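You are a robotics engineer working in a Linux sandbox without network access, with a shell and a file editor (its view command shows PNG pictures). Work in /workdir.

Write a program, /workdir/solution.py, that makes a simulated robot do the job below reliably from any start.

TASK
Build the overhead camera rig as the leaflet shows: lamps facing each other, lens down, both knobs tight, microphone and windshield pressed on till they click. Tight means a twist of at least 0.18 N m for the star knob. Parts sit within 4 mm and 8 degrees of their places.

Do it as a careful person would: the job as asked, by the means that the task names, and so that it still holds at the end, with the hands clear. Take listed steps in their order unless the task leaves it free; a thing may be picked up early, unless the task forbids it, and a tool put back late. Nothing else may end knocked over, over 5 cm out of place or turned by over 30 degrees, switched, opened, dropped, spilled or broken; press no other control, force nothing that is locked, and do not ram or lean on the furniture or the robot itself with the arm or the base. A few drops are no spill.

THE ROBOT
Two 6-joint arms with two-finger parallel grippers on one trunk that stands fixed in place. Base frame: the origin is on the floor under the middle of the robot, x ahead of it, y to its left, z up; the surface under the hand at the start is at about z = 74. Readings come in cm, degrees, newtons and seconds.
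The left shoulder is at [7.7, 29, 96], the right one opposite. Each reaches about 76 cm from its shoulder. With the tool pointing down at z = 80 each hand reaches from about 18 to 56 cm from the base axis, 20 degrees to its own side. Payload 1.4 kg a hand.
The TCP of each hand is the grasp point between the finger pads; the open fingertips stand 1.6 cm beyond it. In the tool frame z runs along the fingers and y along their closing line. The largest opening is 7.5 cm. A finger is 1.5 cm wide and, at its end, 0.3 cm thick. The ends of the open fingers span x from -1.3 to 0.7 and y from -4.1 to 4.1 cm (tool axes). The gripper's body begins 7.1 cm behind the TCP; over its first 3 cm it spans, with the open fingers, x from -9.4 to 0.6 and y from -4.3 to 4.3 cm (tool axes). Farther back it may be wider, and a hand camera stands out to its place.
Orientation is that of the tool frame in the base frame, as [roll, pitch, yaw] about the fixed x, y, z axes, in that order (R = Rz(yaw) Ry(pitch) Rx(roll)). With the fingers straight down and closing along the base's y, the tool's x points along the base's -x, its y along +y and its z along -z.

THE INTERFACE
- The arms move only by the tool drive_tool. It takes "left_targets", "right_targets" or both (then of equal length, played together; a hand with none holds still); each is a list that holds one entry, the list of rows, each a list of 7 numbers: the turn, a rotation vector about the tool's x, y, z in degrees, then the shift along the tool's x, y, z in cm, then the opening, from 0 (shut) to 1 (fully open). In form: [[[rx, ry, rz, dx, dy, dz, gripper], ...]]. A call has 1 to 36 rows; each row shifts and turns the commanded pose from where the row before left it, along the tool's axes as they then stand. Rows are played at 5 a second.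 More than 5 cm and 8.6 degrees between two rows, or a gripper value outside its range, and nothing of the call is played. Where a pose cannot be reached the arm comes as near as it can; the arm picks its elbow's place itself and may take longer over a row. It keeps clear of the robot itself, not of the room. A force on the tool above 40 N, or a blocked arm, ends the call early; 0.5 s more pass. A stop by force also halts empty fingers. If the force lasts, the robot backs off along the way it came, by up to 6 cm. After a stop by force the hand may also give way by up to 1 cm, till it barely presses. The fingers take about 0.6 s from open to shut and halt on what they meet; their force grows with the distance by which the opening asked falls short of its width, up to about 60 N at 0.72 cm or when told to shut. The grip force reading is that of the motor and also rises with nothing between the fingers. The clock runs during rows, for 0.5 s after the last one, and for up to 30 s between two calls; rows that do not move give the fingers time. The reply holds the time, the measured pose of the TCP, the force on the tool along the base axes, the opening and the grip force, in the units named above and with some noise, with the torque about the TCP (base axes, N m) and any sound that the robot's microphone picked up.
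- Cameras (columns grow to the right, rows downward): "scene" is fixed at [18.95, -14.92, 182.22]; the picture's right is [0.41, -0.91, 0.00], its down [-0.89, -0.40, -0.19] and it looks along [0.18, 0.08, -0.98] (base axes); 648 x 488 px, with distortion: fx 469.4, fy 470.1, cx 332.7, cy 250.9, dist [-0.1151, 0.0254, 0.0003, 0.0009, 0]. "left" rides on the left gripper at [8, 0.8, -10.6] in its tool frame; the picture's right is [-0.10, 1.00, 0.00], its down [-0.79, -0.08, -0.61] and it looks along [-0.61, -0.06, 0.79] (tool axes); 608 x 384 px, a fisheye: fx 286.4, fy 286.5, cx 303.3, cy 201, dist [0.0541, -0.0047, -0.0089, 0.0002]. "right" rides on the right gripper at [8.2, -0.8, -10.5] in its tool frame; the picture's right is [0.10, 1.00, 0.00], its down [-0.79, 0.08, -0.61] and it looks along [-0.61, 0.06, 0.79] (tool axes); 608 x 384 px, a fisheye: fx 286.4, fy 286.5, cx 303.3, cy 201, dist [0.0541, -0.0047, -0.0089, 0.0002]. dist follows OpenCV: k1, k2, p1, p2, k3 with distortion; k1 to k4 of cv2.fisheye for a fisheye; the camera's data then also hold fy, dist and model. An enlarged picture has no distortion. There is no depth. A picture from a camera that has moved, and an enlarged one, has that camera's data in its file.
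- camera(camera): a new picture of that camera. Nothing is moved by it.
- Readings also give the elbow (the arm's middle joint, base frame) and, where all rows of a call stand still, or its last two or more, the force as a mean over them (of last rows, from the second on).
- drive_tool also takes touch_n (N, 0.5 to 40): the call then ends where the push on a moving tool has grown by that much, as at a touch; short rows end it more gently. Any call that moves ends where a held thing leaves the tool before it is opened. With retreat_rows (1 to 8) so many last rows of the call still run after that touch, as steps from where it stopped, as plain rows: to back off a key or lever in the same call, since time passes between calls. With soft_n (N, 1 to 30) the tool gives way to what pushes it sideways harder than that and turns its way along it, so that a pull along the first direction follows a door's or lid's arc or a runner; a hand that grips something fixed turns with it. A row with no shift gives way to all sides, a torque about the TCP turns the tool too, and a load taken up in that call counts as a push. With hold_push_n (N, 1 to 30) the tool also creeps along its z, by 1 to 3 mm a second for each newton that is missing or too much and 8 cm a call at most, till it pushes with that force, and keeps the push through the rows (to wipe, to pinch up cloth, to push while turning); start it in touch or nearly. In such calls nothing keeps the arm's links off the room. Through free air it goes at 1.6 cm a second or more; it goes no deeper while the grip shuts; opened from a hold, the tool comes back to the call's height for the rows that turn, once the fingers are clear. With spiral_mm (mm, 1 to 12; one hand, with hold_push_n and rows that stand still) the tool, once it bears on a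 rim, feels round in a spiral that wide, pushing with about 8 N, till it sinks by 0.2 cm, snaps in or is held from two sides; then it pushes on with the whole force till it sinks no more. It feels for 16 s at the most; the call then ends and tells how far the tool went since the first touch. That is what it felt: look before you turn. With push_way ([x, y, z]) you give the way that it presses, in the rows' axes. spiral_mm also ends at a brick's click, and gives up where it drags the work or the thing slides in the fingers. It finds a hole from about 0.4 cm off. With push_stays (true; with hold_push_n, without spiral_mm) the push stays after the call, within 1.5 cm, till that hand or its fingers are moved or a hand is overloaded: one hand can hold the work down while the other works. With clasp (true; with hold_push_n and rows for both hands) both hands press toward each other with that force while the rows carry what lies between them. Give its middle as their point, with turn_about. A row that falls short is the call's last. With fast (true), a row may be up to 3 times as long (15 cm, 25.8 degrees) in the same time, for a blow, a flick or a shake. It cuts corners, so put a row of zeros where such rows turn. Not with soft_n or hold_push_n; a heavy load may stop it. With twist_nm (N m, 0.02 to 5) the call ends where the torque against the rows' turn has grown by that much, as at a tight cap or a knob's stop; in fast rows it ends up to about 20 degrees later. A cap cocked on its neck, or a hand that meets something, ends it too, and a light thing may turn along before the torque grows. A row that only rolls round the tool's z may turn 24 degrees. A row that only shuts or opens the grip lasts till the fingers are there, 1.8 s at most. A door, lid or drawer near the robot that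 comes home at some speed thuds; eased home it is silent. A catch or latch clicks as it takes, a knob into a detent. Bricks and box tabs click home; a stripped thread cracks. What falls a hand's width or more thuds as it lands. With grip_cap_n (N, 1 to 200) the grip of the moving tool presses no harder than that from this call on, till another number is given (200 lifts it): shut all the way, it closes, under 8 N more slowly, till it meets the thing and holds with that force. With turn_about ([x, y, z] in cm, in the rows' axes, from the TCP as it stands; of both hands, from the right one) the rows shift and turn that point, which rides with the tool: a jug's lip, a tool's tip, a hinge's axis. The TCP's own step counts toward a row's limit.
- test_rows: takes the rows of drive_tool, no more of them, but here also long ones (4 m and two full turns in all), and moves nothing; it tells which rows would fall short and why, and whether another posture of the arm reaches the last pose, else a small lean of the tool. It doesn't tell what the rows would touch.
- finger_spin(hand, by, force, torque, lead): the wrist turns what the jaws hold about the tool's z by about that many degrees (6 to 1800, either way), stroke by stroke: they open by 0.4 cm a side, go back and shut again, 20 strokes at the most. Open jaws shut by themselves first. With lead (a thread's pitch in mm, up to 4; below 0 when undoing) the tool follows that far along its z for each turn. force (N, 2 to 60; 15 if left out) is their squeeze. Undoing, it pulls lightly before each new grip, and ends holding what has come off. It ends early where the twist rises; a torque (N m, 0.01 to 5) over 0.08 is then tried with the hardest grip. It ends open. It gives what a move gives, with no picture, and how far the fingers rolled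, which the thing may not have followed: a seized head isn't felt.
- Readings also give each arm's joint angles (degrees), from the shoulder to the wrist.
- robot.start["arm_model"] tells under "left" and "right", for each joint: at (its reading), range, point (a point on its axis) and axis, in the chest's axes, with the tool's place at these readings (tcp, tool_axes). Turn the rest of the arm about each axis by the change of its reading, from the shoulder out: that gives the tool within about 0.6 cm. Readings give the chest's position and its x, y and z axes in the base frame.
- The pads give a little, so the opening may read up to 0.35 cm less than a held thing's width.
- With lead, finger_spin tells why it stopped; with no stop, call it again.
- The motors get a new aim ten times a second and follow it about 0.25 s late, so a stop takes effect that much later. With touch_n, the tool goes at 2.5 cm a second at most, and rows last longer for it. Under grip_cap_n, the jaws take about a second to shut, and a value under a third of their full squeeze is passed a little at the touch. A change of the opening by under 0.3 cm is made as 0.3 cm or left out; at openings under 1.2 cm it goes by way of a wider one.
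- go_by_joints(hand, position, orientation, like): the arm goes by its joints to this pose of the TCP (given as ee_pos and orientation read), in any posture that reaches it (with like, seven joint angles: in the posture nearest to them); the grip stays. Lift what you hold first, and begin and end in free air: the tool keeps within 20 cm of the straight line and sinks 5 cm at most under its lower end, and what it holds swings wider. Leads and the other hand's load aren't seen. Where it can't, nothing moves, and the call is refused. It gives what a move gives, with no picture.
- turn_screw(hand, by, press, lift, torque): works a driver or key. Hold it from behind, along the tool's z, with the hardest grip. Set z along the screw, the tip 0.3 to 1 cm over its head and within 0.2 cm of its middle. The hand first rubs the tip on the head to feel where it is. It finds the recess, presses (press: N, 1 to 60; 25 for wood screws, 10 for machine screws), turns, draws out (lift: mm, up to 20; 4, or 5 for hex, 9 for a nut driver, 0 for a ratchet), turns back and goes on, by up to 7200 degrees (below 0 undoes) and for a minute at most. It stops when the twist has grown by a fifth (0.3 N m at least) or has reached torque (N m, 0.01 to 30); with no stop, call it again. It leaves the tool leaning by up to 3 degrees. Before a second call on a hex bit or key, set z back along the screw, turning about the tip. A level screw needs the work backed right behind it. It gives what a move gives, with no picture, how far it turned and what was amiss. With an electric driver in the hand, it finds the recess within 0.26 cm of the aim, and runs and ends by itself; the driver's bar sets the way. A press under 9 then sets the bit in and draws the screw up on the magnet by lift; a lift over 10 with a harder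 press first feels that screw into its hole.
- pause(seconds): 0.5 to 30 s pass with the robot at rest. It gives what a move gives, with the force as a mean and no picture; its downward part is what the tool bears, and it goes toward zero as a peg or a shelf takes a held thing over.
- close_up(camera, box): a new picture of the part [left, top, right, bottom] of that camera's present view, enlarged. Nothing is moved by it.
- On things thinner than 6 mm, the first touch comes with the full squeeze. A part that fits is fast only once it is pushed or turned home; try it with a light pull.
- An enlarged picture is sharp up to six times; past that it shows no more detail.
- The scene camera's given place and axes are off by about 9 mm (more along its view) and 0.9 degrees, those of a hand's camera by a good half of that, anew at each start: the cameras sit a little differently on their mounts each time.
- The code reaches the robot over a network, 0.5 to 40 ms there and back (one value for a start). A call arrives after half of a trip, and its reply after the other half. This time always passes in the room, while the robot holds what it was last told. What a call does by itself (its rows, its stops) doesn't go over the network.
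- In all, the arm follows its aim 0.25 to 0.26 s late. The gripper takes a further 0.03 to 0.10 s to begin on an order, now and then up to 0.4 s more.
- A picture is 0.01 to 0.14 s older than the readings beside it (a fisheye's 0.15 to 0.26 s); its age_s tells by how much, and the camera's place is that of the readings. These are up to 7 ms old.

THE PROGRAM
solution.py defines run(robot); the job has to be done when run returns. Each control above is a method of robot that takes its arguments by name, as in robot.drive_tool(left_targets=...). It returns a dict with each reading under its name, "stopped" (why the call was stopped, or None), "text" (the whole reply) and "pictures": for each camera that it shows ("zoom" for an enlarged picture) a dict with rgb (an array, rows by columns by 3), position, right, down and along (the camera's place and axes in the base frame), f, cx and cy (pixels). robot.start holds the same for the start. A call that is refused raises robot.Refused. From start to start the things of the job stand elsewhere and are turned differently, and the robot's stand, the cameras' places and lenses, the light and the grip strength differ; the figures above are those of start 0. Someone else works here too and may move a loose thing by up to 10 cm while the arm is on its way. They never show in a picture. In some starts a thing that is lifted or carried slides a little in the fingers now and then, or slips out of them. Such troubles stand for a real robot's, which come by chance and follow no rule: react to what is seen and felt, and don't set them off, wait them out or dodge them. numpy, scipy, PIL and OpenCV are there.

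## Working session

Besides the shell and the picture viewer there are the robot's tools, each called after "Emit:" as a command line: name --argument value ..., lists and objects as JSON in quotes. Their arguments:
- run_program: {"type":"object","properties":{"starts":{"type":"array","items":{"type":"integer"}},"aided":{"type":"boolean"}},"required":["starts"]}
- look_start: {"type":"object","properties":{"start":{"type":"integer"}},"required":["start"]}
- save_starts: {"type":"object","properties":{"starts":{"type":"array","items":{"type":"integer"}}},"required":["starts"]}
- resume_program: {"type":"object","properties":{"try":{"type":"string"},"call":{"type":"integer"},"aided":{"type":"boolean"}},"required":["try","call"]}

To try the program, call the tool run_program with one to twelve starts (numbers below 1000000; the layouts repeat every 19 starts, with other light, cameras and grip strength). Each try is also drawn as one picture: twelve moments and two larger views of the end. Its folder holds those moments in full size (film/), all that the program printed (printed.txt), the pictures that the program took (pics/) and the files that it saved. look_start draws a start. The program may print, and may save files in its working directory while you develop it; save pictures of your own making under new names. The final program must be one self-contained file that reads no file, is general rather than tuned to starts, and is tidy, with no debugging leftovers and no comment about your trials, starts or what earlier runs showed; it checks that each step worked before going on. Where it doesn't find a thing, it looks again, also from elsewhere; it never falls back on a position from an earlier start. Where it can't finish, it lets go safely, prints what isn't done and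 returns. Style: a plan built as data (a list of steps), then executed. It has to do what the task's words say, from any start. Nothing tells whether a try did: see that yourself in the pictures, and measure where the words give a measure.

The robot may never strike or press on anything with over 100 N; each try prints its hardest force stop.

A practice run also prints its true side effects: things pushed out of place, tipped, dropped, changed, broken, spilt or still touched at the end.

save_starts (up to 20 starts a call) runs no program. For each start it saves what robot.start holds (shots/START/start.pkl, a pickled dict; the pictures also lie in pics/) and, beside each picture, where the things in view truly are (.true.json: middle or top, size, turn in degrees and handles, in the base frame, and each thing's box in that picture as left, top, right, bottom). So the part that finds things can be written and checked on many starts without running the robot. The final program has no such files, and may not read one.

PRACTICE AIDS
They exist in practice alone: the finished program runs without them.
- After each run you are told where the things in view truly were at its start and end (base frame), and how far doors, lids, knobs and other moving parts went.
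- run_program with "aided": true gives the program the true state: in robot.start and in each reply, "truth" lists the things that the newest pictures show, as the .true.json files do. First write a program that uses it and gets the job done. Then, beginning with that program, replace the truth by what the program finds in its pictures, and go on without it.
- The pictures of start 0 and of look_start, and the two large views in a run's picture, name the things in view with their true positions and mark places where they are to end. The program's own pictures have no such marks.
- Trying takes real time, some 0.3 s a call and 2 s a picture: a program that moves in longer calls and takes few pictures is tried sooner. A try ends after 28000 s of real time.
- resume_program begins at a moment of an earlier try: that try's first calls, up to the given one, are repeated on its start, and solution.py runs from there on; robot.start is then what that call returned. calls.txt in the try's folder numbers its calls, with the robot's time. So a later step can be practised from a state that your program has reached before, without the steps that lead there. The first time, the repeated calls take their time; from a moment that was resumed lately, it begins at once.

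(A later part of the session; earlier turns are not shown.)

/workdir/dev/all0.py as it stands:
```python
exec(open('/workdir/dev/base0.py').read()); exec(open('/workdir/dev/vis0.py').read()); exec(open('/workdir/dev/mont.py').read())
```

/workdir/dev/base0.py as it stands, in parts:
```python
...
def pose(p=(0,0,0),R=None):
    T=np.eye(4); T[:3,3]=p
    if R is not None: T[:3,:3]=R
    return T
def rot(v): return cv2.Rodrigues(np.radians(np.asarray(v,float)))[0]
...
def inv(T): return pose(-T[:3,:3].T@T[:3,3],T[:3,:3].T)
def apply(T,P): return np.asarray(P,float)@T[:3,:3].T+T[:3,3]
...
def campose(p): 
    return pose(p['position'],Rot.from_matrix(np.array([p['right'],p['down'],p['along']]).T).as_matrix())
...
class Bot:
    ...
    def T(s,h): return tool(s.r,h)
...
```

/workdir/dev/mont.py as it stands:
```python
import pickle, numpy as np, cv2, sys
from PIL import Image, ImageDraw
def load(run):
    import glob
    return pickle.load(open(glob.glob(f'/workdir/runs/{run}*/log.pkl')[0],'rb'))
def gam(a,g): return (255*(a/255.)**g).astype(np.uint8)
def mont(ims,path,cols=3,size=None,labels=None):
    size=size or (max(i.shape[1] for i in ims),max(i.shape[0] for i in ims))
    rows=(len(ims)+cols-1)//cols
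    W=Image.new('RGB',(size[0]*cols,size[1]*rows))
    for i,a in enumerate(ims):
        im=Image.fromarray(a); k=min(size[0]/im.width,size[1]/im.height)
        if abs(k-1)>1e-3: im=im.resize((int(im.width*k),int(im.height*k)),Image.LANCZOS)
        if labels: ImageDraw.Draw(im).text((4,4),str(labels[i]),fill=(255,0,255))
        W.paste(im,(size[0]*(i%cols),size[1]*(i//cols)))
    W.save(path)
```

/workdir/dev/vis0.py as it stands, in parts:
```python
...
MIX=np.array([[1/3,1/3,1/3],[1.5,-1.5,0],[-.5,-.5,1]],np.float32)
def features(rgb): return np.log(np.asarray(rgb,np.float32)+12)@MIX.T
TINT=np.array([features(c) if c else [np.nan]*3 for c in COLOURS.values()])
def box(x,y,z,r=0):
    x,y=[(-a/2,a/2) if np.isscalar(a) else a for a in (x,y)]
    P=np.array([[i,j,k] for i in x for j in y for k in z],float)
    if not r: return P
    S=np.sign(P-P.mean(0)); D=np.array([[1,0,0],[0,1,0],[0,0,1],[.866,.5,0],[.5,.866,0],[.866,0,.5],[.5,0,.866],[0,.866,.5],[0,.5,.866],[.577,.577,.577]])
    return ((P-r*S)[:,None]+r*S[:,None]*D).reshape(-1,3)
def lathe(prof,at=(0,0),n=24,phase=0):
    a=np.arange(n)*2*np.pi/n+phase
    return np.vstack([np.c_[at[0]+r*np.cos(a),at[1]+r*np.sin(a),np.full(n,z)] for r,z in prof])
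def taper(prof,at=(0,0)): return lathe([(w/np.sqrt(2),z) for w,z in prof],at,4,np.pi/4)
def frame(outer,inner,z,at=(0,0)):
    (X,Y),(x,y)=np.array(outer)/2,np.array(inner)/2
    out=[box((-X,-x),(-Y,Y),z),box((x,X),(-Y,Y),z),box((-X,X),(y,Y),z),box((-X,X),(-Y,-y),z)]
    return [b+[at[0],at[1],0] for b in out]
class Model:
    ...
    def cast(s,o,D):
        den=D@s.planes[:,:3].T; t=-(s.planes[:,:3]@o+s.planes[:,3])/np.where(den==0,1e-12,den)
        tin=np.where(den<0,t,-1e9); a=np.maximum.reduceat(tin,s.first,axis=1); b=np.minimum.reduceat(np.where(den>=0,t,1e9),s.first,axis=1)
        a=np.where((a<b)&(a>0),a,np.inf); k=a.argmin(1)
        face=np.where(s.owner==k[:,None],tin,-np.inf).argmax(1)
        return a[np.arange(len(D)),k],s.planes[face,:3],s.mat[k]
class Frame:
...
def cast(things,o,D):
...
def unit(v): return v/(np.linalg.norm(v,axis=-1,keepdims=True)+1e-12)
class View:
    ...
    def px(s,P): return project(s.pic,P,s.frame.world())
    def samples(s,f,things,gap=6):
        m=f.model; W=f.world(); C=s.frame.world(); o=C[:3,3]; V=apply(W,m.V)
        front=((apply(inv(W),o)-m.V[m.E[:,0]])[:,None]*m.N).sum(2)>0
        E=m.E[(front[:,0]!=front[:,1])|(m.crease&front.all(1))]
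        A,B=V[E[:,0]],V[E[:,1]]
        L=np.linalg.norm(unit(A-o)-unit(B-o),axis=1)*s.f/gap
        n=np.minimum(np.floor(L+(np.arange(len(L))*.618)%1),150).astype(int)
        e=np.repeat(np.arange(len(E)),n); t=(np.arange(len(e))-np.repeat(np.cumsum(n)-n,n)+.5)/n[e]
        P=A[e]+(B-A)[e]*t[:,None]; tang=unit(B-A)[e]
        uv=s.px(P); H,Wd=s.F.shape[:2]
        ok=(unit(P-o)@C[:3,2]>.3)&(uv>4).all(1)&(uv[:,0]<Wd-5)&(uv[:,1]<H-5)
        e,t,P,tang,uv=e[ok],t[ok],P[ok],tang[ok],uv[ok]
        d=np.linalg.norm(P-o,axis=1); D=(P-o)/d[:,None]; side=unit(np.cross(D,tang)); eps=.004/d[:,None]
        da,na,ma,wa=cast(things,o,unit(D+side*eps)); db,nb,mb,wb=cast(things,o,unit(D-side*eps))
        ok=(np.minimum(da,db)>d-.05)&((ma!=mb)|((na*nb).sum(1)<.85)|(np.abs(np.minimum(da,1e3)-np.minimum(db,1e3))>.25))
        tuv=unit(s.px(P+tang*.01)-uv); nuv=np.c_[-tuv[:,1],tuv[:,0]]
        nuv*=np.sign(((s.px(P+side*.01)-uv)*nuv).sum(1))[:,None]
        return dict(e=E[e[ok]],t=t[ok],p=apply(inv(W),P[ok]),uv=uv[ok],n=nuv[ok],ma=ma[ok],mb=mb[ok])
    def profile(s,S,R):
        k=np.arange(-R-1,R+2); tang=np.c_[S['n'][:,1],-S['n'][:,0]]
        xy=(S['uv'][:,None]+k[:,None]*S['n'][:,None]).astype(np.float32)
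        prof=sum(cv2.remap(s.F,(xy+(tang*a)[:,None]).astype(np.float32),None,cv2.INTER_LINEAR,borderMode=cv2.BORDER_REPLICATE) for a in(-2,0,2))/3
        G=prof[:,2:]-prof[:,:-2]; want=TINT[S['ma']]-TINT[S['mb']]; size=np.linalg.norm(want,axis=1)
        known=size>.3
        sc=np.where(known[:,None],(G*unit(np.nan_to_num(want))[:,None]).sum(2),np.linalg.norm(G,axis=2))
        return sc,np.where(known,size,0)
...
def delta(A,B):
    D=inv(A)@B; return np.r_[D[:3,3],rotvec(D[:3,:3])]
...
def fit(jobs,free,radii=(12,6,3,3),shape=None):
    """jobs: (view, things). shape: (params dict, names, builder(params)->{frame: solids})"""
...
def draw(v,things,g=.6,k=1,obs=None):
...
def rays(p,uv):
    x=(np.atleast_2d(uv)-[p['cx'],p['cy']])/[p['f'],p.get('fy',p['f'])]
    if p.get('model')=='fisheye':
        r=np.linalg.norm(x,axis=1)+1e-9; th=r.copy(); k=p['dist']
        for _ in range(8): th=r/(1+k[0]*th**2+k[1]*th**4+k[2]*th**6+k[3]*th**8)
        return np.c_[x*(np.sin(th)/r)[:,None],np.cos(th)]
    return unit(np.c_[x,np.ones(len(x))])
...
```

```bash
cd /workdir && python3 - <<'EOF'
import sys; sys.path.insert(0,'/workdir/dev')
from mont import *
L=load('005')
print([(i,l['cam'][0],l['tag']) for i,l in enumerate(L) if l['tag']!='calib'])
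idx=[0,1,2,3,4,5,6,7,9,10,11,12,19,20,21,23]
mont([gam(L[i]['pic']['rgb'],.55) for i in idx],'tmp/a.png',4,(480,361),idx)
EOF
```

```text
[(0, 's', 'grip'), (1, 's', 'grip'), (2, 's', 'grip'), (3, 's', 'grip'), (4, 's', 'grip'), (5, 's', 'grip'), (6, 's', 'grip'), (7, 's', 'grip'), (8, 's', 'all'), (9, 's', 'square post'), (10, 's', 'post top'), (11, 's', 'video lamp'), (12, 's', 'orange filter'), (13, 's', 'square post'), (14, 's', 'post top'), (15, 's', 'video lamp'), (16, 's', 'blue filter'), (17, 's', 'cross bar'), (18, 's', 'camera cradle'), (19, 's', 'little camera'), (20, 's', 'star knob'), (21, 's', 'star knob'), (22, 's', 'microphone'), (23, 's', 'windshield'), (24, 's', 'rig base'), (25, 's', 'base detail'), (26, 's', 'base detail'), (27, 's', 'base detail'), (28, 's', 'base detail'), (59, 'r', 'fingers'), (60, 'r', 'fingers'), (61, 'r', 'fingers'), (62, 'r', 'fingers'), (63, 'r', 'fingers'), (64, 'r', 'fingers'), (65, 'r', 'fingers'), (66, 'r', 'fingers'), (97, 'l', 'fingers'), (98, 'l', 'fingers'), (99, 'l', 'fingers'), (100, 'l', 'fingers'), (101, 'l', 'fingers'), (102, 'l', 'fingers'), (103, 'l', 'fingers'), (104, 'l', 'fingers')]
```

View /workdir/tmp/a.png

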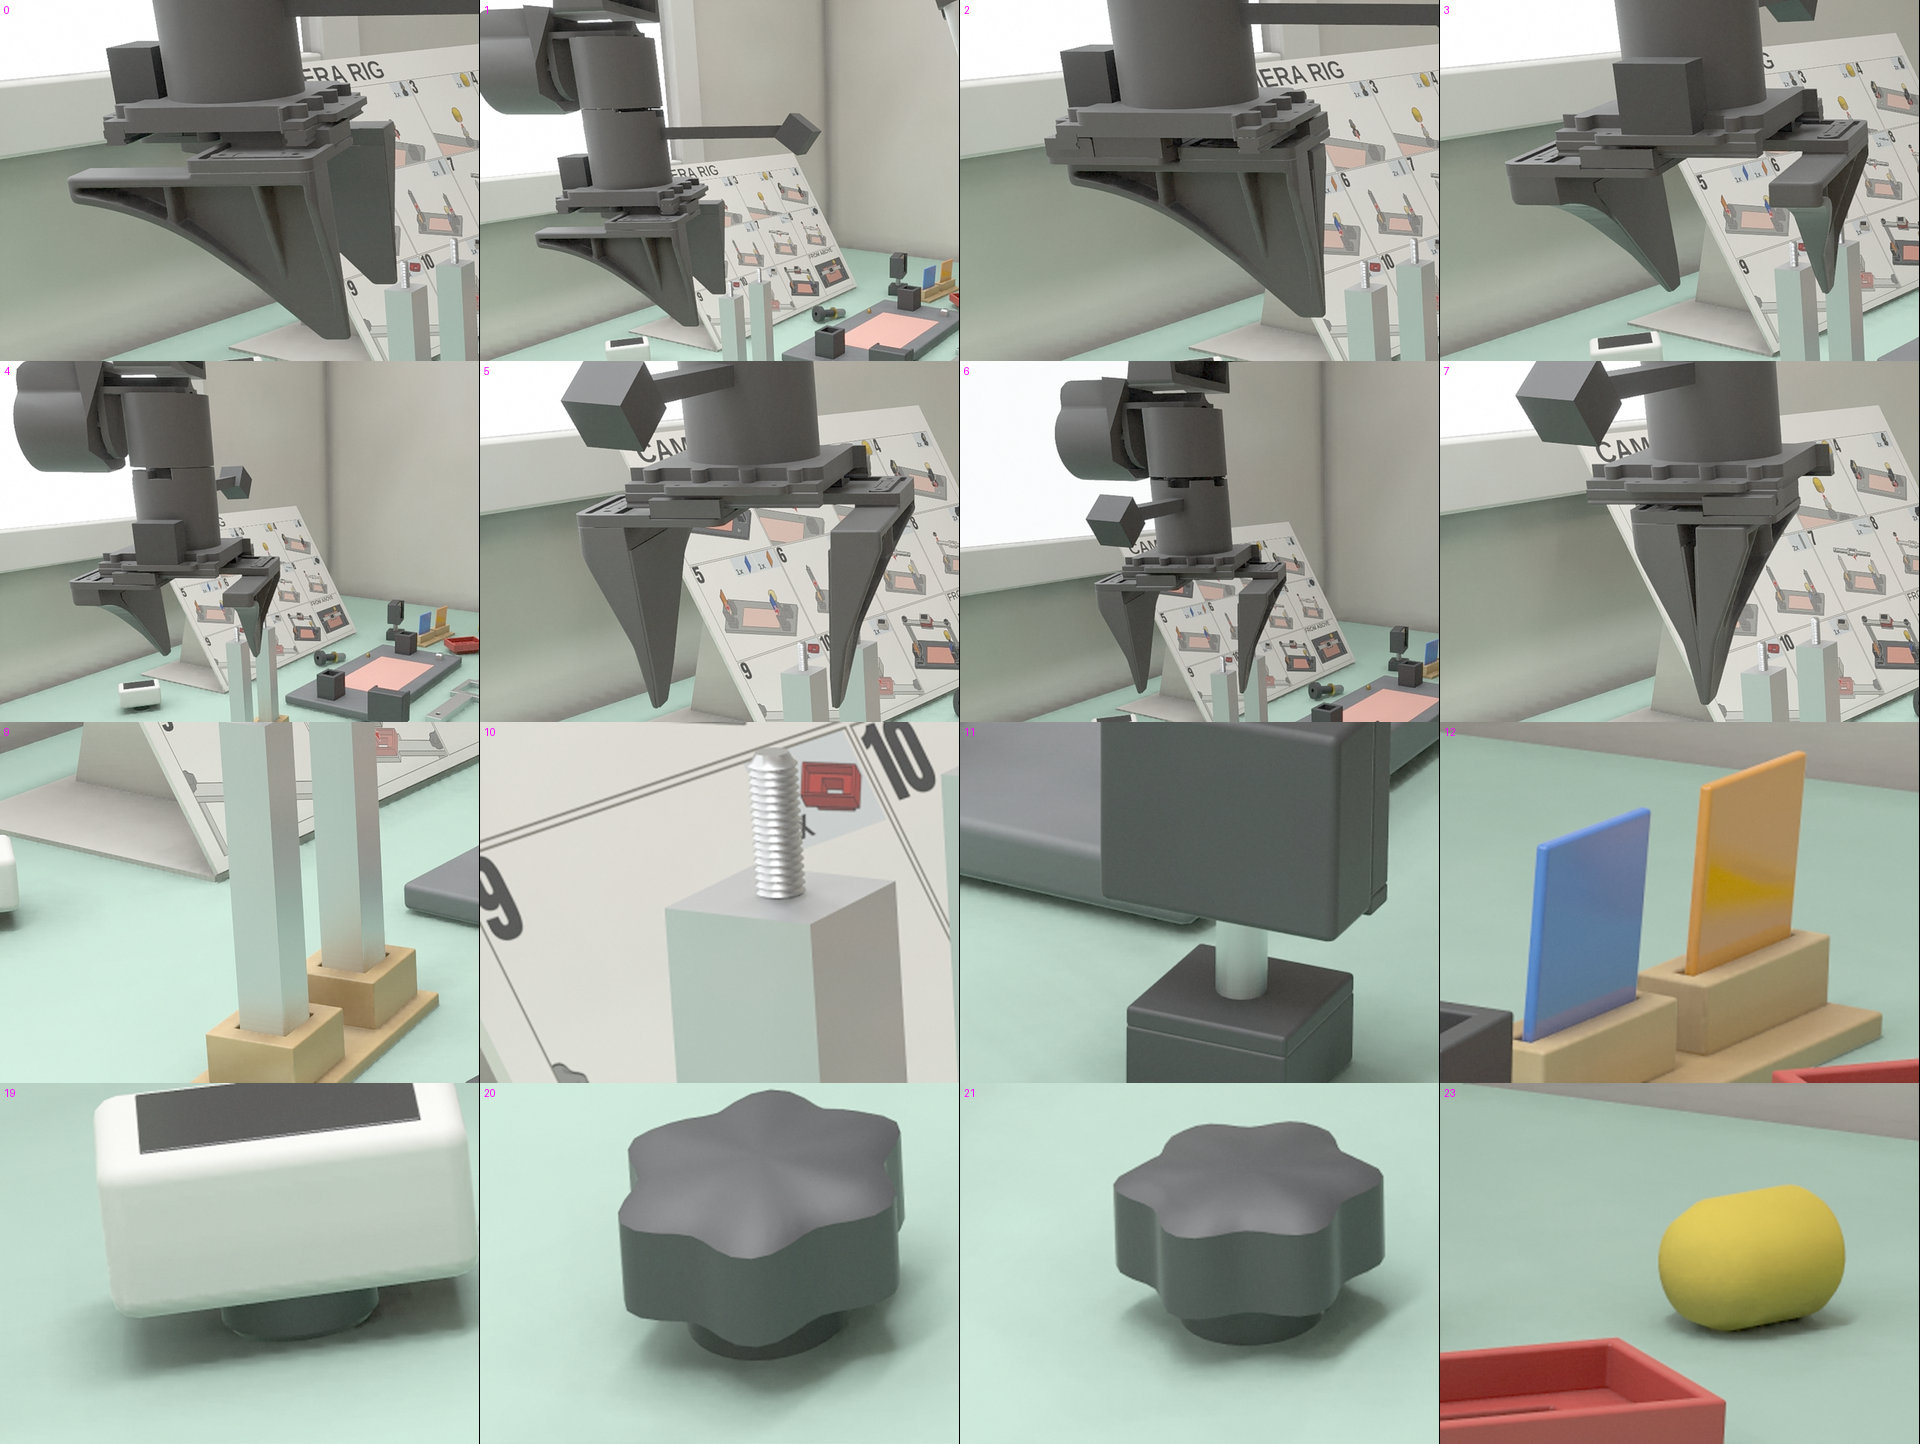

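```bash
cd /workdir && cat > dev/shapes0.py <<'EOF'
BASE=dict(h=1.4,r=.2,mx0=-6,mx1=4.5,my=8.5,mz=1.42,sx=1.6,sy=13,so=3.3,si=2.1,tx=-5.6,ty=12.1,tw=1.2,tw2=.8,tz1=2.1,tz2=2.4,px=6.7,py=-7,pr=.35,pr2=.2,pz1=2.,pz2=2.3)
def base_s(p):
    so=[(box(17,32,(0,p['h']),p['r']),'plate'),(box((p['mx0'],p['mx1']),2*p['my'],(1,p['mz'])),'pink')]
    for s in(1,-1):
        so+=[(b,'black') for b in frame((p['so'],)*2,(p['si'],)*2,(p['h'],5.4),(p['sx'],s*p['sy']))]
        so+=[(taper([(p['tw'],p['h']),(p['tw'],p['tz1']),(p['tw2'],p['tz2'])],(p['tx'],s*p['ty'])),'steel')]
    so+=[(lathe([(p['pr'],p['h']),(p['pr'],p['pz1']),(p['pr2'],p['pz2'])],(p['px'],p['py']),16),'brass')]
    return so
EOF
cat > tmp/fitbase.py <<'EOF'
exec(open('/workdir/dev/all0.py').read()); exec(open('/workdir/dev/shapes0.py').read())
L=load('005'); P=dict(BASE)
B=Frame(pose([46.5,-11,74]),model=Model(base_s(P)))
M=Frame(B.T,model=Model([(box(10.5,17,(1.39,1.4))+[-.75,0,0],'pink'),(box(11,17.5,(1.3,1.39))+[-.75,0,0],'plate')]))
jobs=[];free=[];t0=time.time()
for i,l in enumerate(L):
    if l['tag']!='calib': continue
    C=Frame(campose(l['pic']),[1,1,1,5,5,5]); v=View(l['pic'],C)
    mask=((v.F[...,1]>.35)&(v.F[...,0]>4.3)).astype(np.float32)
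    uv=v.px(apply(B.T,[[-6,-8.5,1.4],[4.5,-8.5,1.4],[4.5,8.5,1.4],[-6,8.5,1.4]]))
    k=4; tm=np.zeros((152,152),np.float32); cv2.fillPoly(tm,[(uv/k).astype(np.int32)],1)
    ms=cv2.copyMakeBorder(cv2.resize(mask,(152,152),interpolation=cv2.INTER_AREA),25,25,25,25,cv2.BORDER_CONSTANT)
    sc=cv2.matchTemplate(ms,tm,cv2.TM_CCORR); j=np.unravel_index(sc.argmax(),sc.shape); sh=(np.array(j[::-1])-25)*k
    c=uv.mean(0); a,b_=rays(l['pic'],[c+sh,c]); C.T=C.T@pose(R=rot(np.degrees(np.cross(a,b_))))
    fit([(v,[M])],[C],(24,12))
    obs,sd=fit([(v,[B])],[C],(10,5,3))
    S=obs[0][2]; good=((np.abs(S['r'])<1.5)&(S['w']>.2)).mean()
    print(i,l['cam'],delta(C.T0,C.T),'%.2f'%good,end=' | ' if i%2 else '\n')
    if good>.4: jobs.append((v,[B])); free.append(C); v.i=i
print(time.time()-t0)
names=[n for n in P if n not in('mz',)]
obs,sd=fit(jobs[::2],free[::2],(4,4,3,3,2,2),shape=(P,names,lambda p:{B:base_s({**p,'mz':p['h']+.01})}))
print({n:round(float(P[n]),3) for n in P})
mont([draw(v,[B]) for v,_ in jobs[::10]],'tmp/a.png',3)
pickle.dump({v.i:v.frame.T for v,_ in jobs},open('tmp/c5.pkl','wb'))
EOF
python3 tmp/fitbase.py
```

```text
29 right [-1.21  0.17 -0.26  4.17 -1.7  -1.38] 0.55 | 30 right [ 0.05 -0.92 -0.15  1.28  2.36  2.7 ] 0.47
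31 right [ 0.4  -0.36 -0.36  2.34  2.62  1.12] 0.75 | 32 right [ 0.13 -0.45 -0.51  2.85  0.58  2.19] 0.58
33 right [ 1.02 -0.85 -0.39  1.67  1.52  3.13] 0.69 | 34 right [ 0.48 -1.17 -0.67  1.88  2.29  2.62] 0.66
35 right [-1.14  0.2  -0.82  4.88 -1.42  0.28] 0.56 | 36 right [-0.31 -0.09 -0.23  3.72 -0.43  2.97] 0.49
37 right [ 0.38  0.51  0.11  1.13 -3.99 -2.03] 0.46 | 38 right [-0.12 -0.56  0.69 -0.52 -3.33 -2.91] 0.54
39 right [ 0.16 -0.55 -1.28  1.93  0.67  3.66] 0.65 | 40 right [ 0.01 -1.38 -0.25  1.59  3.41  1.2 ] 0.64
41 right [-0.65 -0.08 -1.09  4.41 -0.52  0.97] 0.55 | 42 right [ 0.13 -0.89 -0.83  3.66  1.51  1.45] 0.56
43 right [ 0.61  0.31  0.18  0.57 -4.21 -1.84] 0.55 | 44 right [-0.17 -0.31 -0.83  3.2   2.27  1.82] 0.43
45 right [ 0.41  0.2   0.16  0.78 -3.82 -2.34] 0.61 | 46 right [ 0.77 -0.79 -0.64  0.87  0.95  4.15] 0.63
47 right [-0.35  0.21 -0.67  3.67 -1.41  0.44] 0.62 | 48 right [-0.48 -0.18 -0.13  4.11 -1.79 -0.78] 0.58
49 right [-0.18 -1.16 -0.74  3.37  1.71  0.62] 0.54 | 50 right [-0.29 -0.14 -0.39  4.2  -0.86  2.19] 0.56
51 right [ 0.55 -0.56 -1.02  3.    0.97  2.28] 0.73 | 52 right [-0.71 -0.17 -0.24  3.94 -1.17  1.18] 0.46
53 right [ 0.12 -0.17 -0.52  5.68  1.49  3.06] 0.26 | 54 right [-0.37  0.15  0.48  1.79 -2.86 -2.78] 0.57
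55 right [-0.3   0.03 -0.29  3.78 -0.51 -0.62] 0.76 | 56 right [-2.03 -0.29  0.01  4.17  2.71  2.34] 0.56
57 right [-1.02 -0.75 -0.87  3.35 -0.06  2.08] 0.52 | 58 right [ 0.3  -0.01 -0.69  3.66 -2.97  1.05] 0.60
67 left [ 1.25 -0.45  1.17  0.57 -0.39  2.65] 0.56 | 68 left [ 0.02 -0.6   1.4  -0.04  1.23  2.96] 0.50
69 left [ 1.11 -0.57  0.51  0.36 -0.82  1.34] 0.49 | 70 left [ 0.82 -0.63  1.04 -0.95  0.23  1.8 ] 0.52
71 left [ 0.64 -1.81  0.91 -1.03 -1.64  0.47] 0.63 | 72 left [-0.48 -1.34  1.48 -0.13 -1.1   1.34] 0.61
73 left [ 0.06 -0.83  1.46 -0.08 -2.39  0.92] 0.59 | 74 left [ 0.12 -0.14  1.62  1.26  1.16  3.11] 0.51
75 left [ 0.52 -0.18  1.66  0.74  1.47  2.54] 0.55 | 76 left [-0.42 -0.26  0.96 -0.23 -2.02  1.31] 0.73
77 left [ 1.17 -0.56  0.92  1.19 -0.57  1.66] 0.63 | 78 left [-0.23 -0.03  1.36  0.29 -1.95  1.53] 0.66
79 left [ 0.49  0.03  0.85  1.51 -0.23  1.3 ] 0.44 | 80 left [0.82 0.79 1.07 1.61 0.05 0.63] 0.44
81 left [ 0.06 -0.08  0.43  0.71  0.61  0.16] 0.49 | 82 left [ 0.61 -0.36  0.68  0.66 -0.55 -0.21] 0.48
83 left [ 1.78 -0.28  0.98  0.01 -1.23  1.04] 0.59 | 84 left [-0.04 -0.56  0.77  0.46 -2.25  1.41] 0.59
85 left [ 0.03 -0.86  1.15  0.34 -1.68  1.19] 0.63 | 86 left [0.1  0.5  1.13 0.93 1.43 1.08] 0.43
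87 left [ 1.02 -0.28  1.26 -0.02 -0.1   1.91] 0.51 | 88 left [ 0.12 -0.58  0.93  1.18 -0.99  1.58] 0.53
89 left [-0.23  0.53  0.87  0.23 -1.67  1.99] 0.83 | 90 left [ 0.7  -0.51  0.75 -0.73 -0.01  1.79] 0.57
91 left [ 1.14 -0.17  1.14 -0.39 -0.43  0.84] 0.49 | 92 left [ 1.22 -0.1   0.87  1.32 -0.3   1.39] 0.57
93 left [ 0.15 -0.32  1.26 -0.02 -1.86  0.9 ] 0.66 | 94 left [0.75 0.89 1.24 2.25 0.63 1.4 ] 0.48
95 left [ 0.59 -0.16  1.29  0.23  0.18  2.14] 0.58 | 96 left [0.11 0.16 1.42 0.74 1.57 1.81] 0.51
2.329667806625366
{'h': 1.696, 'r': 0.304, 'mx0': -5.924, 'mx1': 4.745, 'my': 8.552, 'mz': 1.42, 'sx': 1.922, 'sy': 13.003, 'so': 3.121, 'si': 1.98, 'tx': -5.498, 'ty': 12.007, 'tw': 1.245, 'tw2': 1.154, 'tz1': 2.041, 'tz2': 2.656, 'px': 6.746, 'py': -6.994, 'pr': 0.259, 'pr2': 0.189, 'pz1': 2.167, 'pz2': 2.366}
```

View /workdir/tmp/a.png

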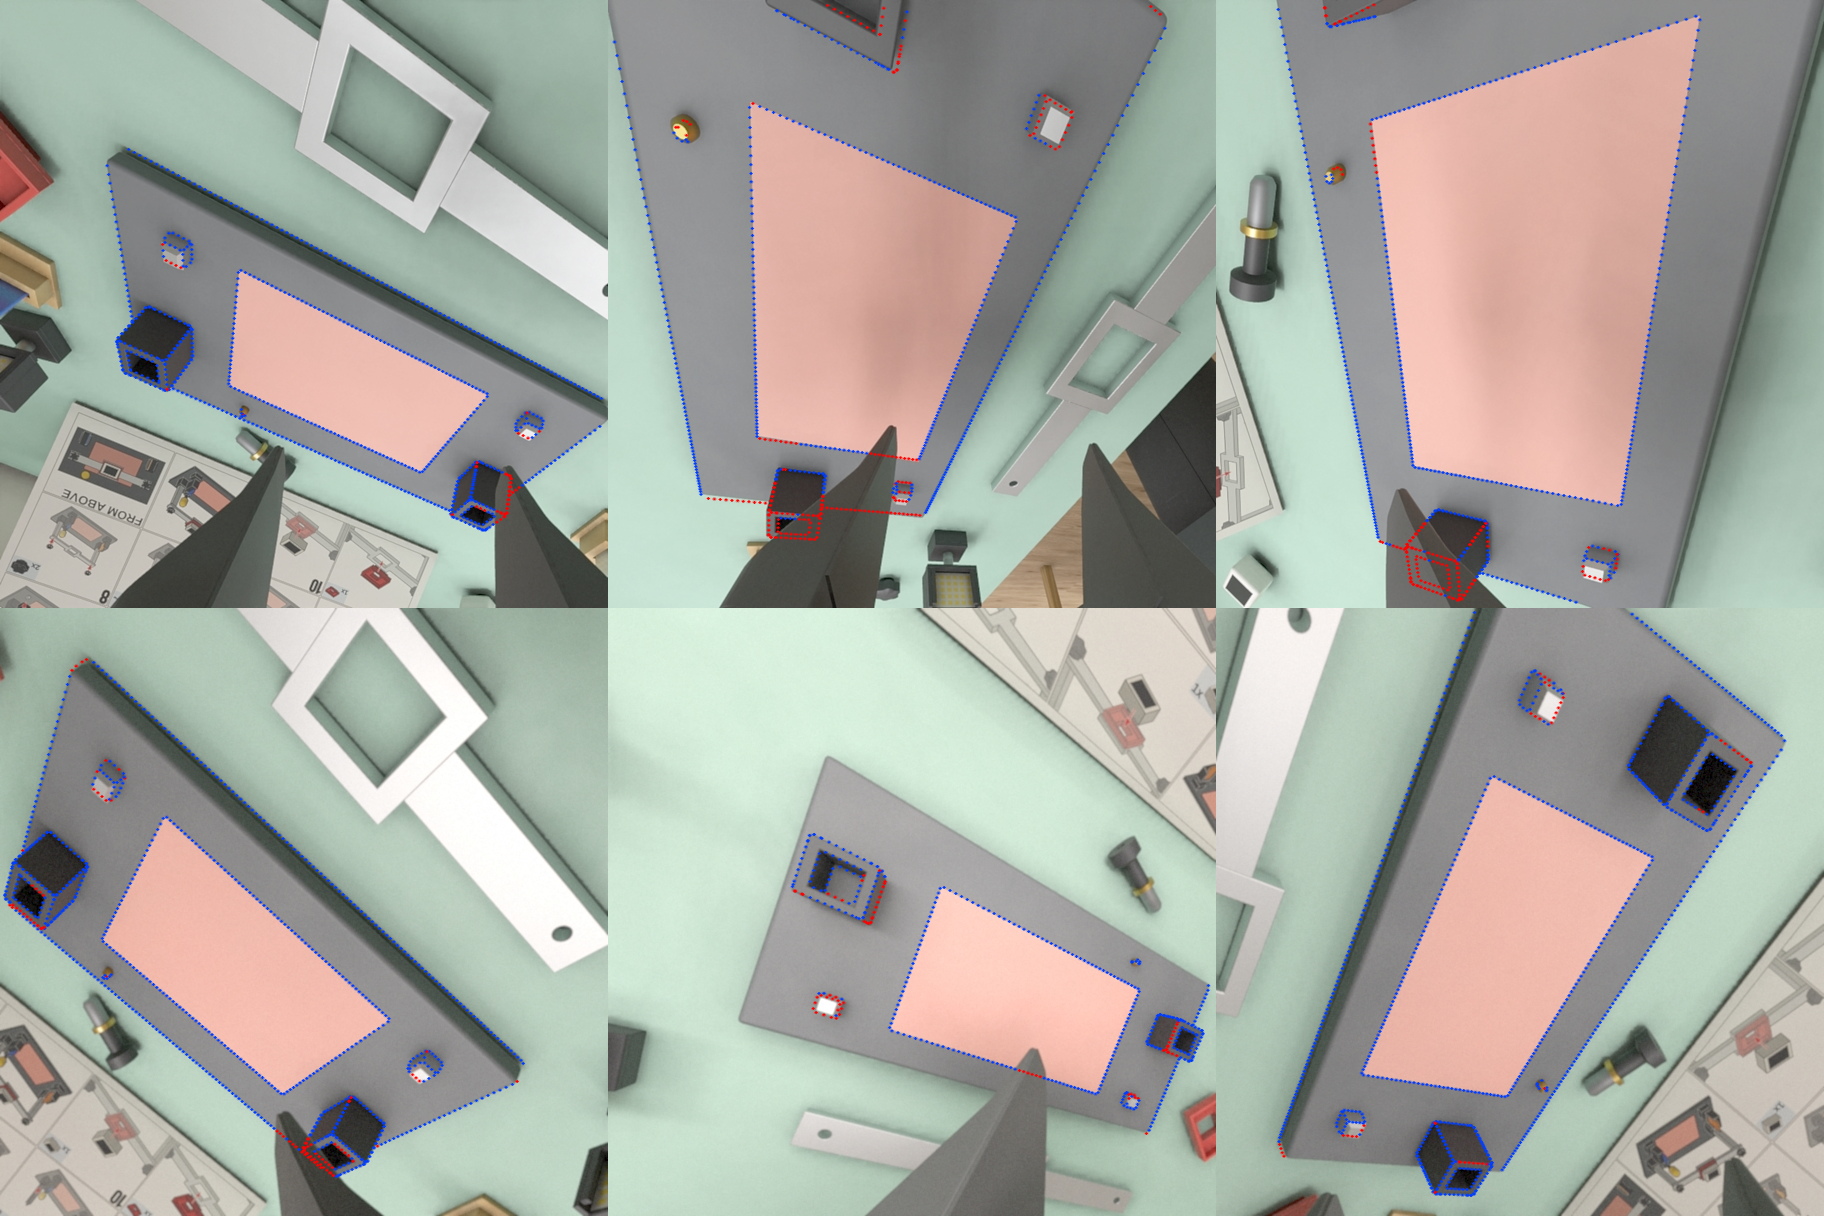

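```bash
cd /workdir && cat > tmp/dbg.py <<'EOF'
exec(open('/workdir/dev/all0.py').read()); exec(open('/workdir/dev/shapes0.py').read())
L=load('005'); P=dict(BASE); C=pickle.load(open('tmp/c5.pkl','rb'))
B=Frame(pose([46.5,-11,74]),model=Model(base_s(P)[:1]))
m=B.model; print(len(m.E),len(m.planes))
for i in list(C)[38:43]:
    v=View(L[i]['pic'],Frame(C[i]))
    o=apply(inv(B.T),C[i][:3,3])
    front=((o-m.V[m.E[:,0]])[:,None]*m.N).sum(2)>0
    E=m.E[front[:,0]!=front[:,1]]; ln=np.linalg.norm(m.V[E[:,0]]-m.V[E[:,1]],axis=1)
    mid=m.V[E[ln>5]].mean(1); D=unit(mid-o); side=unit(np.cross(D,unit(m.V[E[ln>5][:,0]]-mid)))
    print(i,o,ln[ln>5],len(v.samples(B,[B])['t']), m.cast(o,unit(D+side*1e-4))[0]-np.linalg.norm(mid-o,axis=1), m.cast(o,unit(D-side*1e-4))[0]-np.linalg.norm(mid-o,axis=1))
EOF
python3 tmp/dbg.py
```

```text
192 114
76 [-2.24  9.42 36.51] [31.6 16.6 31.6 16.6] 76 [  inf -0.05   inf   inf] [-0.04   inf -0.01 -0.03]
77 [-21.01   5.46  26.58] [31.6 16.6 31.6 16.6] 94 [-0.02   inf -0.01   inf] [  inf -0.01   inf -0.06]
78 [-0.31  8.02 34.4 ] [31.6 31.6 16.6 16.6] 26 [  inf -0.11 -0.1    inf] [-0.11   inf   inf -0.03]
79 [-18.63   9.25  28.41] [16.6 31.6 31.6 16.6] 37 [-0.13 -0.04   inf   inf] [  inf   inf -0.11 -0.12]
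80 [-18.68   8.45  32.57] [16.6 31.6 31.6 16.6] 36 [-0.12 -0.08   inf   inf] [  inf   inf -0.06 -0.04]
```

```bash
cd /workdir && sed -i 's/ok=(np.minimum(da,db)>d-.05)/ok=(np.maximum(da,db)>d-.05)/' dev/vis0.py && python3 - <<'EOF'
import re
s=open('/workdir/tmp/fitbase.py').read()
s=s.replace("P=dict(BASE)","P=dict(BASE); P.update(h=1.7,mz=1.71,mx0=-5.9,mx1=4.7,sx=2,tx=-5.5,ty=12,tz1=2.4,tz2=2.7,pz1=2.3,pz2=2.6,px=6.8,so=3.2)")
s=s.replace("(box(10.5,17,(1.39,1.4))+[-.75,0,0],'pink'),(box(11,17.5,(1.3,1.39))+[-.75,0,0],'plate')","(box(10.6,17,(1.69,1.7))+[-.6,0,0],'pink'),(box(13,19,(1.6,1.69))+[-.6,0,0],'plate')")
s=s.replace("    print(i,l['cam'],delta(C.T0,C.T),'%.2f'%good,end=' | ' if i%2 else '\\n')","    print('%.2f'%good,end=' ')")
s=s.replace("jobs[::2],free[::2],(4,4,3,3,2,2)","jobs,free,(8,8,6,6,4,4,3,3,2,2)").replace("mont([draw(v,[B]) for v,_ in jobs[::10]],'tmp/a.png',3)","print(np.percentile(np.abs(np.concatenate([S['r'][S['w']>.3] for v,f,S in obs])),[50,75,90]))")
s=s.replace("C=Frame(campose(l['pic']),[1,1,1,5,5,5])","C=Frame(campose(l['pic']),[5,5,5,20,20,20])")
open('/workdir/tmp/fitbase.py','w').write(s)
EOF
python3 tmp/fitbase.py; python3 - <<'EOF'
import sys; sys.path.insert(0,'/workdir/dev')
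from mont import *
L=load('005')
idx=[59,65,103,62,64,66]
mont([gam(L[i]['pic']['rgb'],.45) for i in idx],'tmp/a.png',3,(608,608),idx)
for i in range(59,67): print(L[i]['r']['right_finger_gap'],end=' ')
EOF
```

```text
0.90 0.72 0.89 0.76 0.85 0.87 0.87 0.80 0.74 0.86 0.72 0.87 0.87 0.35 0.80 0.65 0.90 0.81 0.85 0.90 0.73 0.89 0.46 0.80 0.16 0.93 0.92 0.73 0.31 0.92 0.84 0.84 0.85 0.79 0.81 0.84 0.90 0.83 0.79 0.91 0.85 0.81 0.84 0.67 0.83 0.78 0.85 0.84 0.87 0.66 0.71 0.84 0.82 0.84 0.71 0.83 0.70 0.75 0.86 0.79 2.1521193981170654
{'h': 1.698, 'r': 0.309, 'mx0': -5.923, 'mx1': 4.735, 'my': 8.556, 'mz': 1.71, 'sx': 1.926, 'sy': 13.007, 'so': 3.124, 'si': 1.99, 'tx': -5.499, 'ty': 12.014, 'tw': 1.234, 'tw2': 0.858, 'tz1': 2.421, 'tz2': 3.02, 'px': 6.718, 'py': -6.992, 'pr': 0.267, 'pr2': 0.192, 'pz1': 2.178, 'pz2': 2.376}
[0.17 0.36 0.75]
7.5 7.5 4.5 4.5 2.3 2.3 0.0 0.0 
```

View /workdir/tmp/a.png

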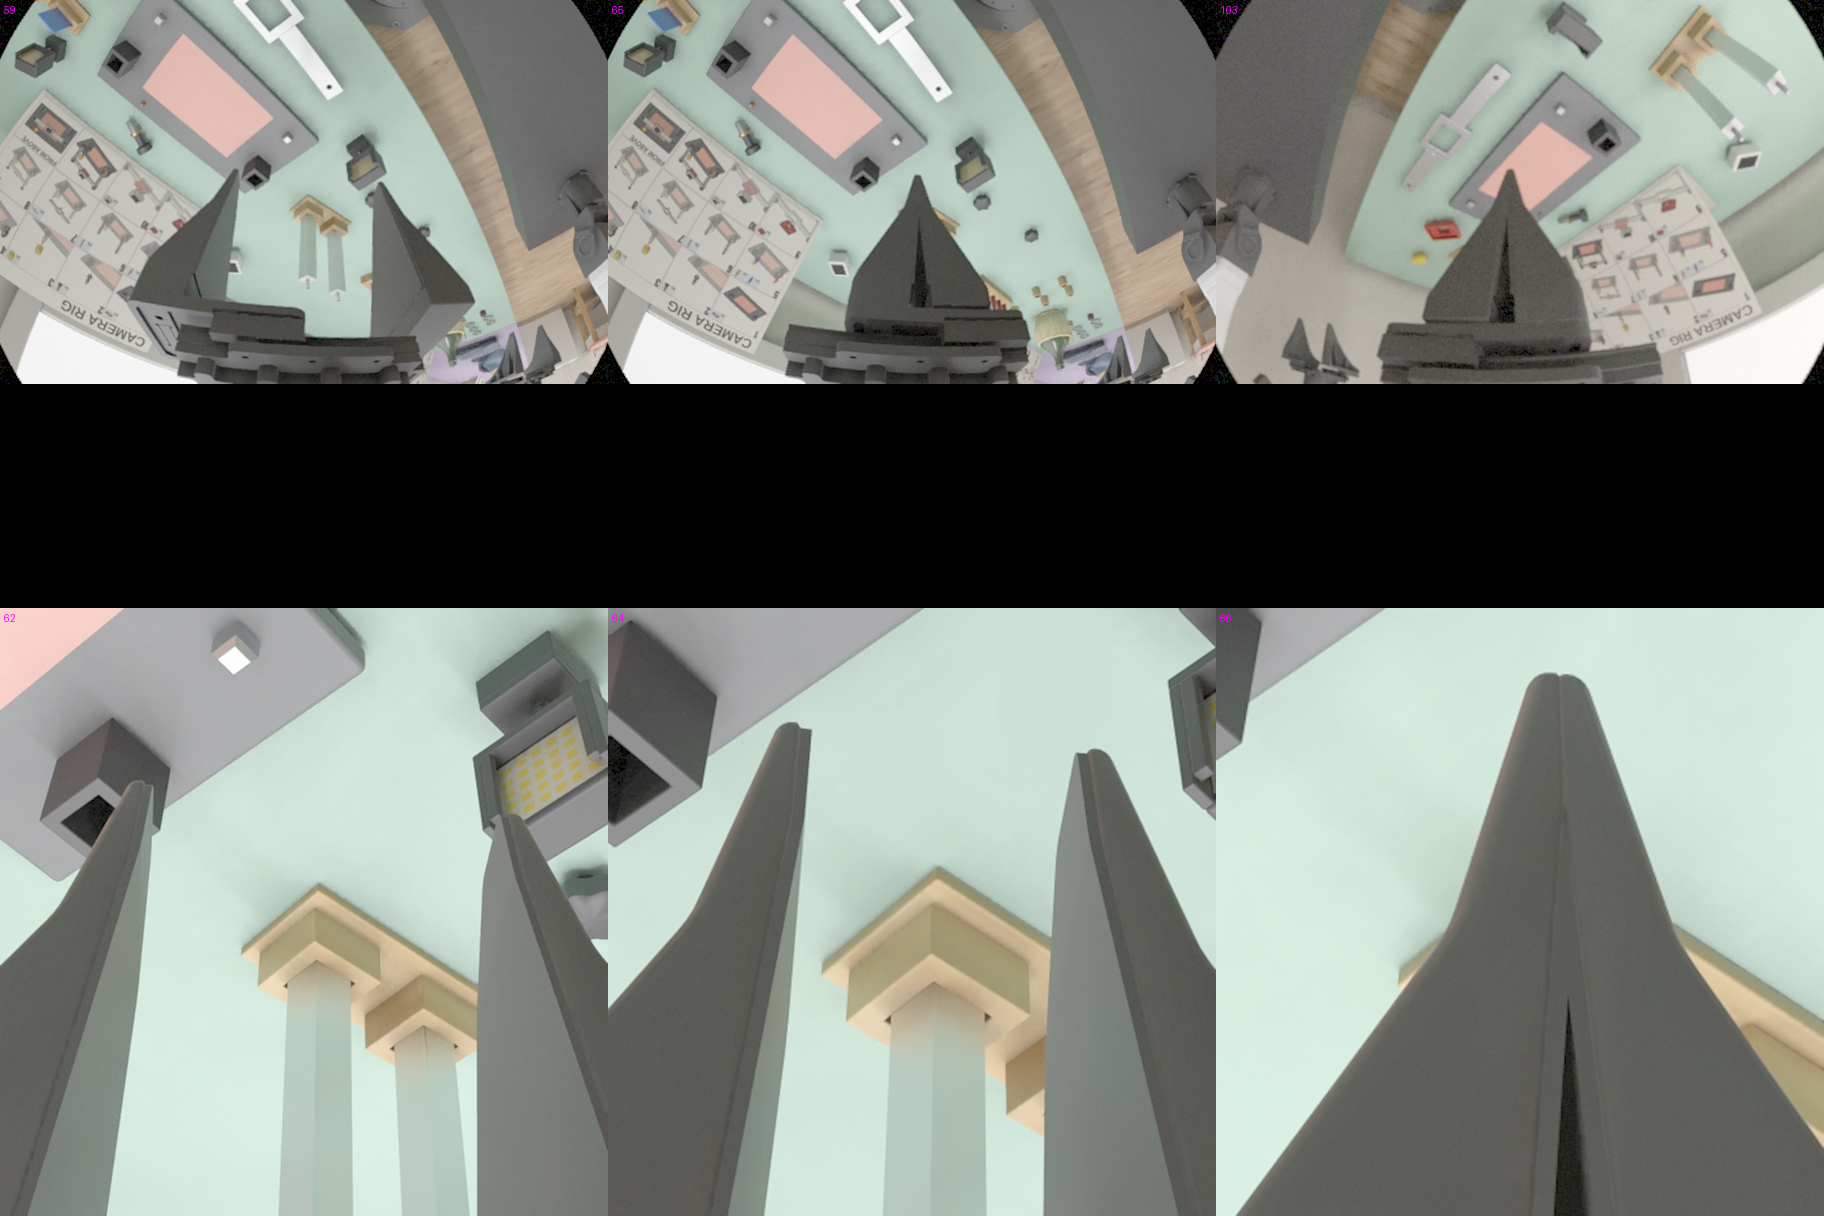

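```bash
cd /workdir && python3 - <<'EOF'
s=open('dev/vis0.py').read()
s=s.replace("def features(rgb): return np.log(np.asarray(rgb,np.float32)+12)@MIX.T","def features(rgb): return np.asarray(rgb,np.float32)@MIX.T")
s=s.replace("""        G=prof[:,2:]-prof[:,:-2]; want=TINT[S['ma']]-TINT[S['mb']]; size=np.linalg.norm(want,axis=1)
""","""        G=(prof[:,2:]-prof[:,:-2])/(prof[...,0].mean(1)+20)[:,None,None]
        a,b=TINT[S['ma']],TINT[S['mb']]; want=a-b; size=np.linalg.norm(want,axis=1)/((a[:,0]+b[:,0])/2+20)
""")
open('dev/vis0.py','w').write(s)
s=open('tmp/fitbase.py').read()
s=s.replace("((v.F[...,1]>.35)&(v.F[...,0]>4.3))","((v.F[...,1]>.35*v.F[...,0])&(v.F[...,0]>70))").replace("if good>.4","if good>.6").replace("pz1=2.3,pz2=2.6","pz1=2.6,pz2=2.9,pr=.4,pr2=.22").replace("tz2=2.7","tz2=3")
s+='''
ims=[]
for v,_ in jobs:
    for q in [[6.7,-7,2.2],[-5.5,12,2.3],[2,13,4.5]]:
        X=apply(B.T,q); d=np.linalg.norm(X-v.frame.T[:3,3]); uv=v.px(X)[0]; r=int(v.f/d*(1.2 if q[2]<4 else 3))
        if (uv>r+1).all() and (uv<607-r).all(): ims.append((q[0],-v.f/d,v,uv,r))
out=[]
for q in [6.7,-5.5,2]:
    for _,_,v,uv,r in sorted([i for i in ims if i[0]==q],key=lambda i:i[1])[:5]:
        k=int(np.ceil(150/r)); im=draw(v,[B],k=k); x,y=(uv*k).astype(int); out.append(im[y-r*k:y+r*k,x-r*k:x+r*k])
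mont(out,'tmp/a.png',5,(300,300))
'''
open('tmp/fitbase.py','w').write(s)
EOF
python3 tmp/fitbase.py
```

```text
0.93 0.73 0.89 0.79 0.84 0.89 0.92 0.81 0.80 0.89 0.79 0.89 0.93 0.40 0.86 0.66 0.89 0.83 0.88 0.96 0.75 0.92 0.56 0.84 0.16 0.97 0.96 0.76 0.84 0.95 0.95 0.92 0.91 0.93 0.83 0.89 0.93 0.93 0.85 0.92 0.95 0.88 0.91 0.70 0.92 0.80 0.92 0.88 0.90 0.70 0.80 0.93 0.88 0.87 0.75 0.95 0.75 0.86 0.95 0.88 2.048541784286499
{'h': 1.654, 'r': 0.204, 'mx0': -5.877, 'mx1': 4.734, 'my': 8.538, 'mz': 1.71, 'sx': 1.938, 'sy': 13.016, 'so': 3.151, 'si': 2.05, 'tx': -5.486, 'ty': 12.022, 'tw': 1.233, 'tw2': 0.83, 'tz1': 2.538, 'tz2': 2.993, 'px': 6.757, 'py': -6.984, 'pr': 0.237, 'pr2': 0.059, 'pz1': 2.266, 'pz2': 2.511}
[0.15 0.31 0.63]
```

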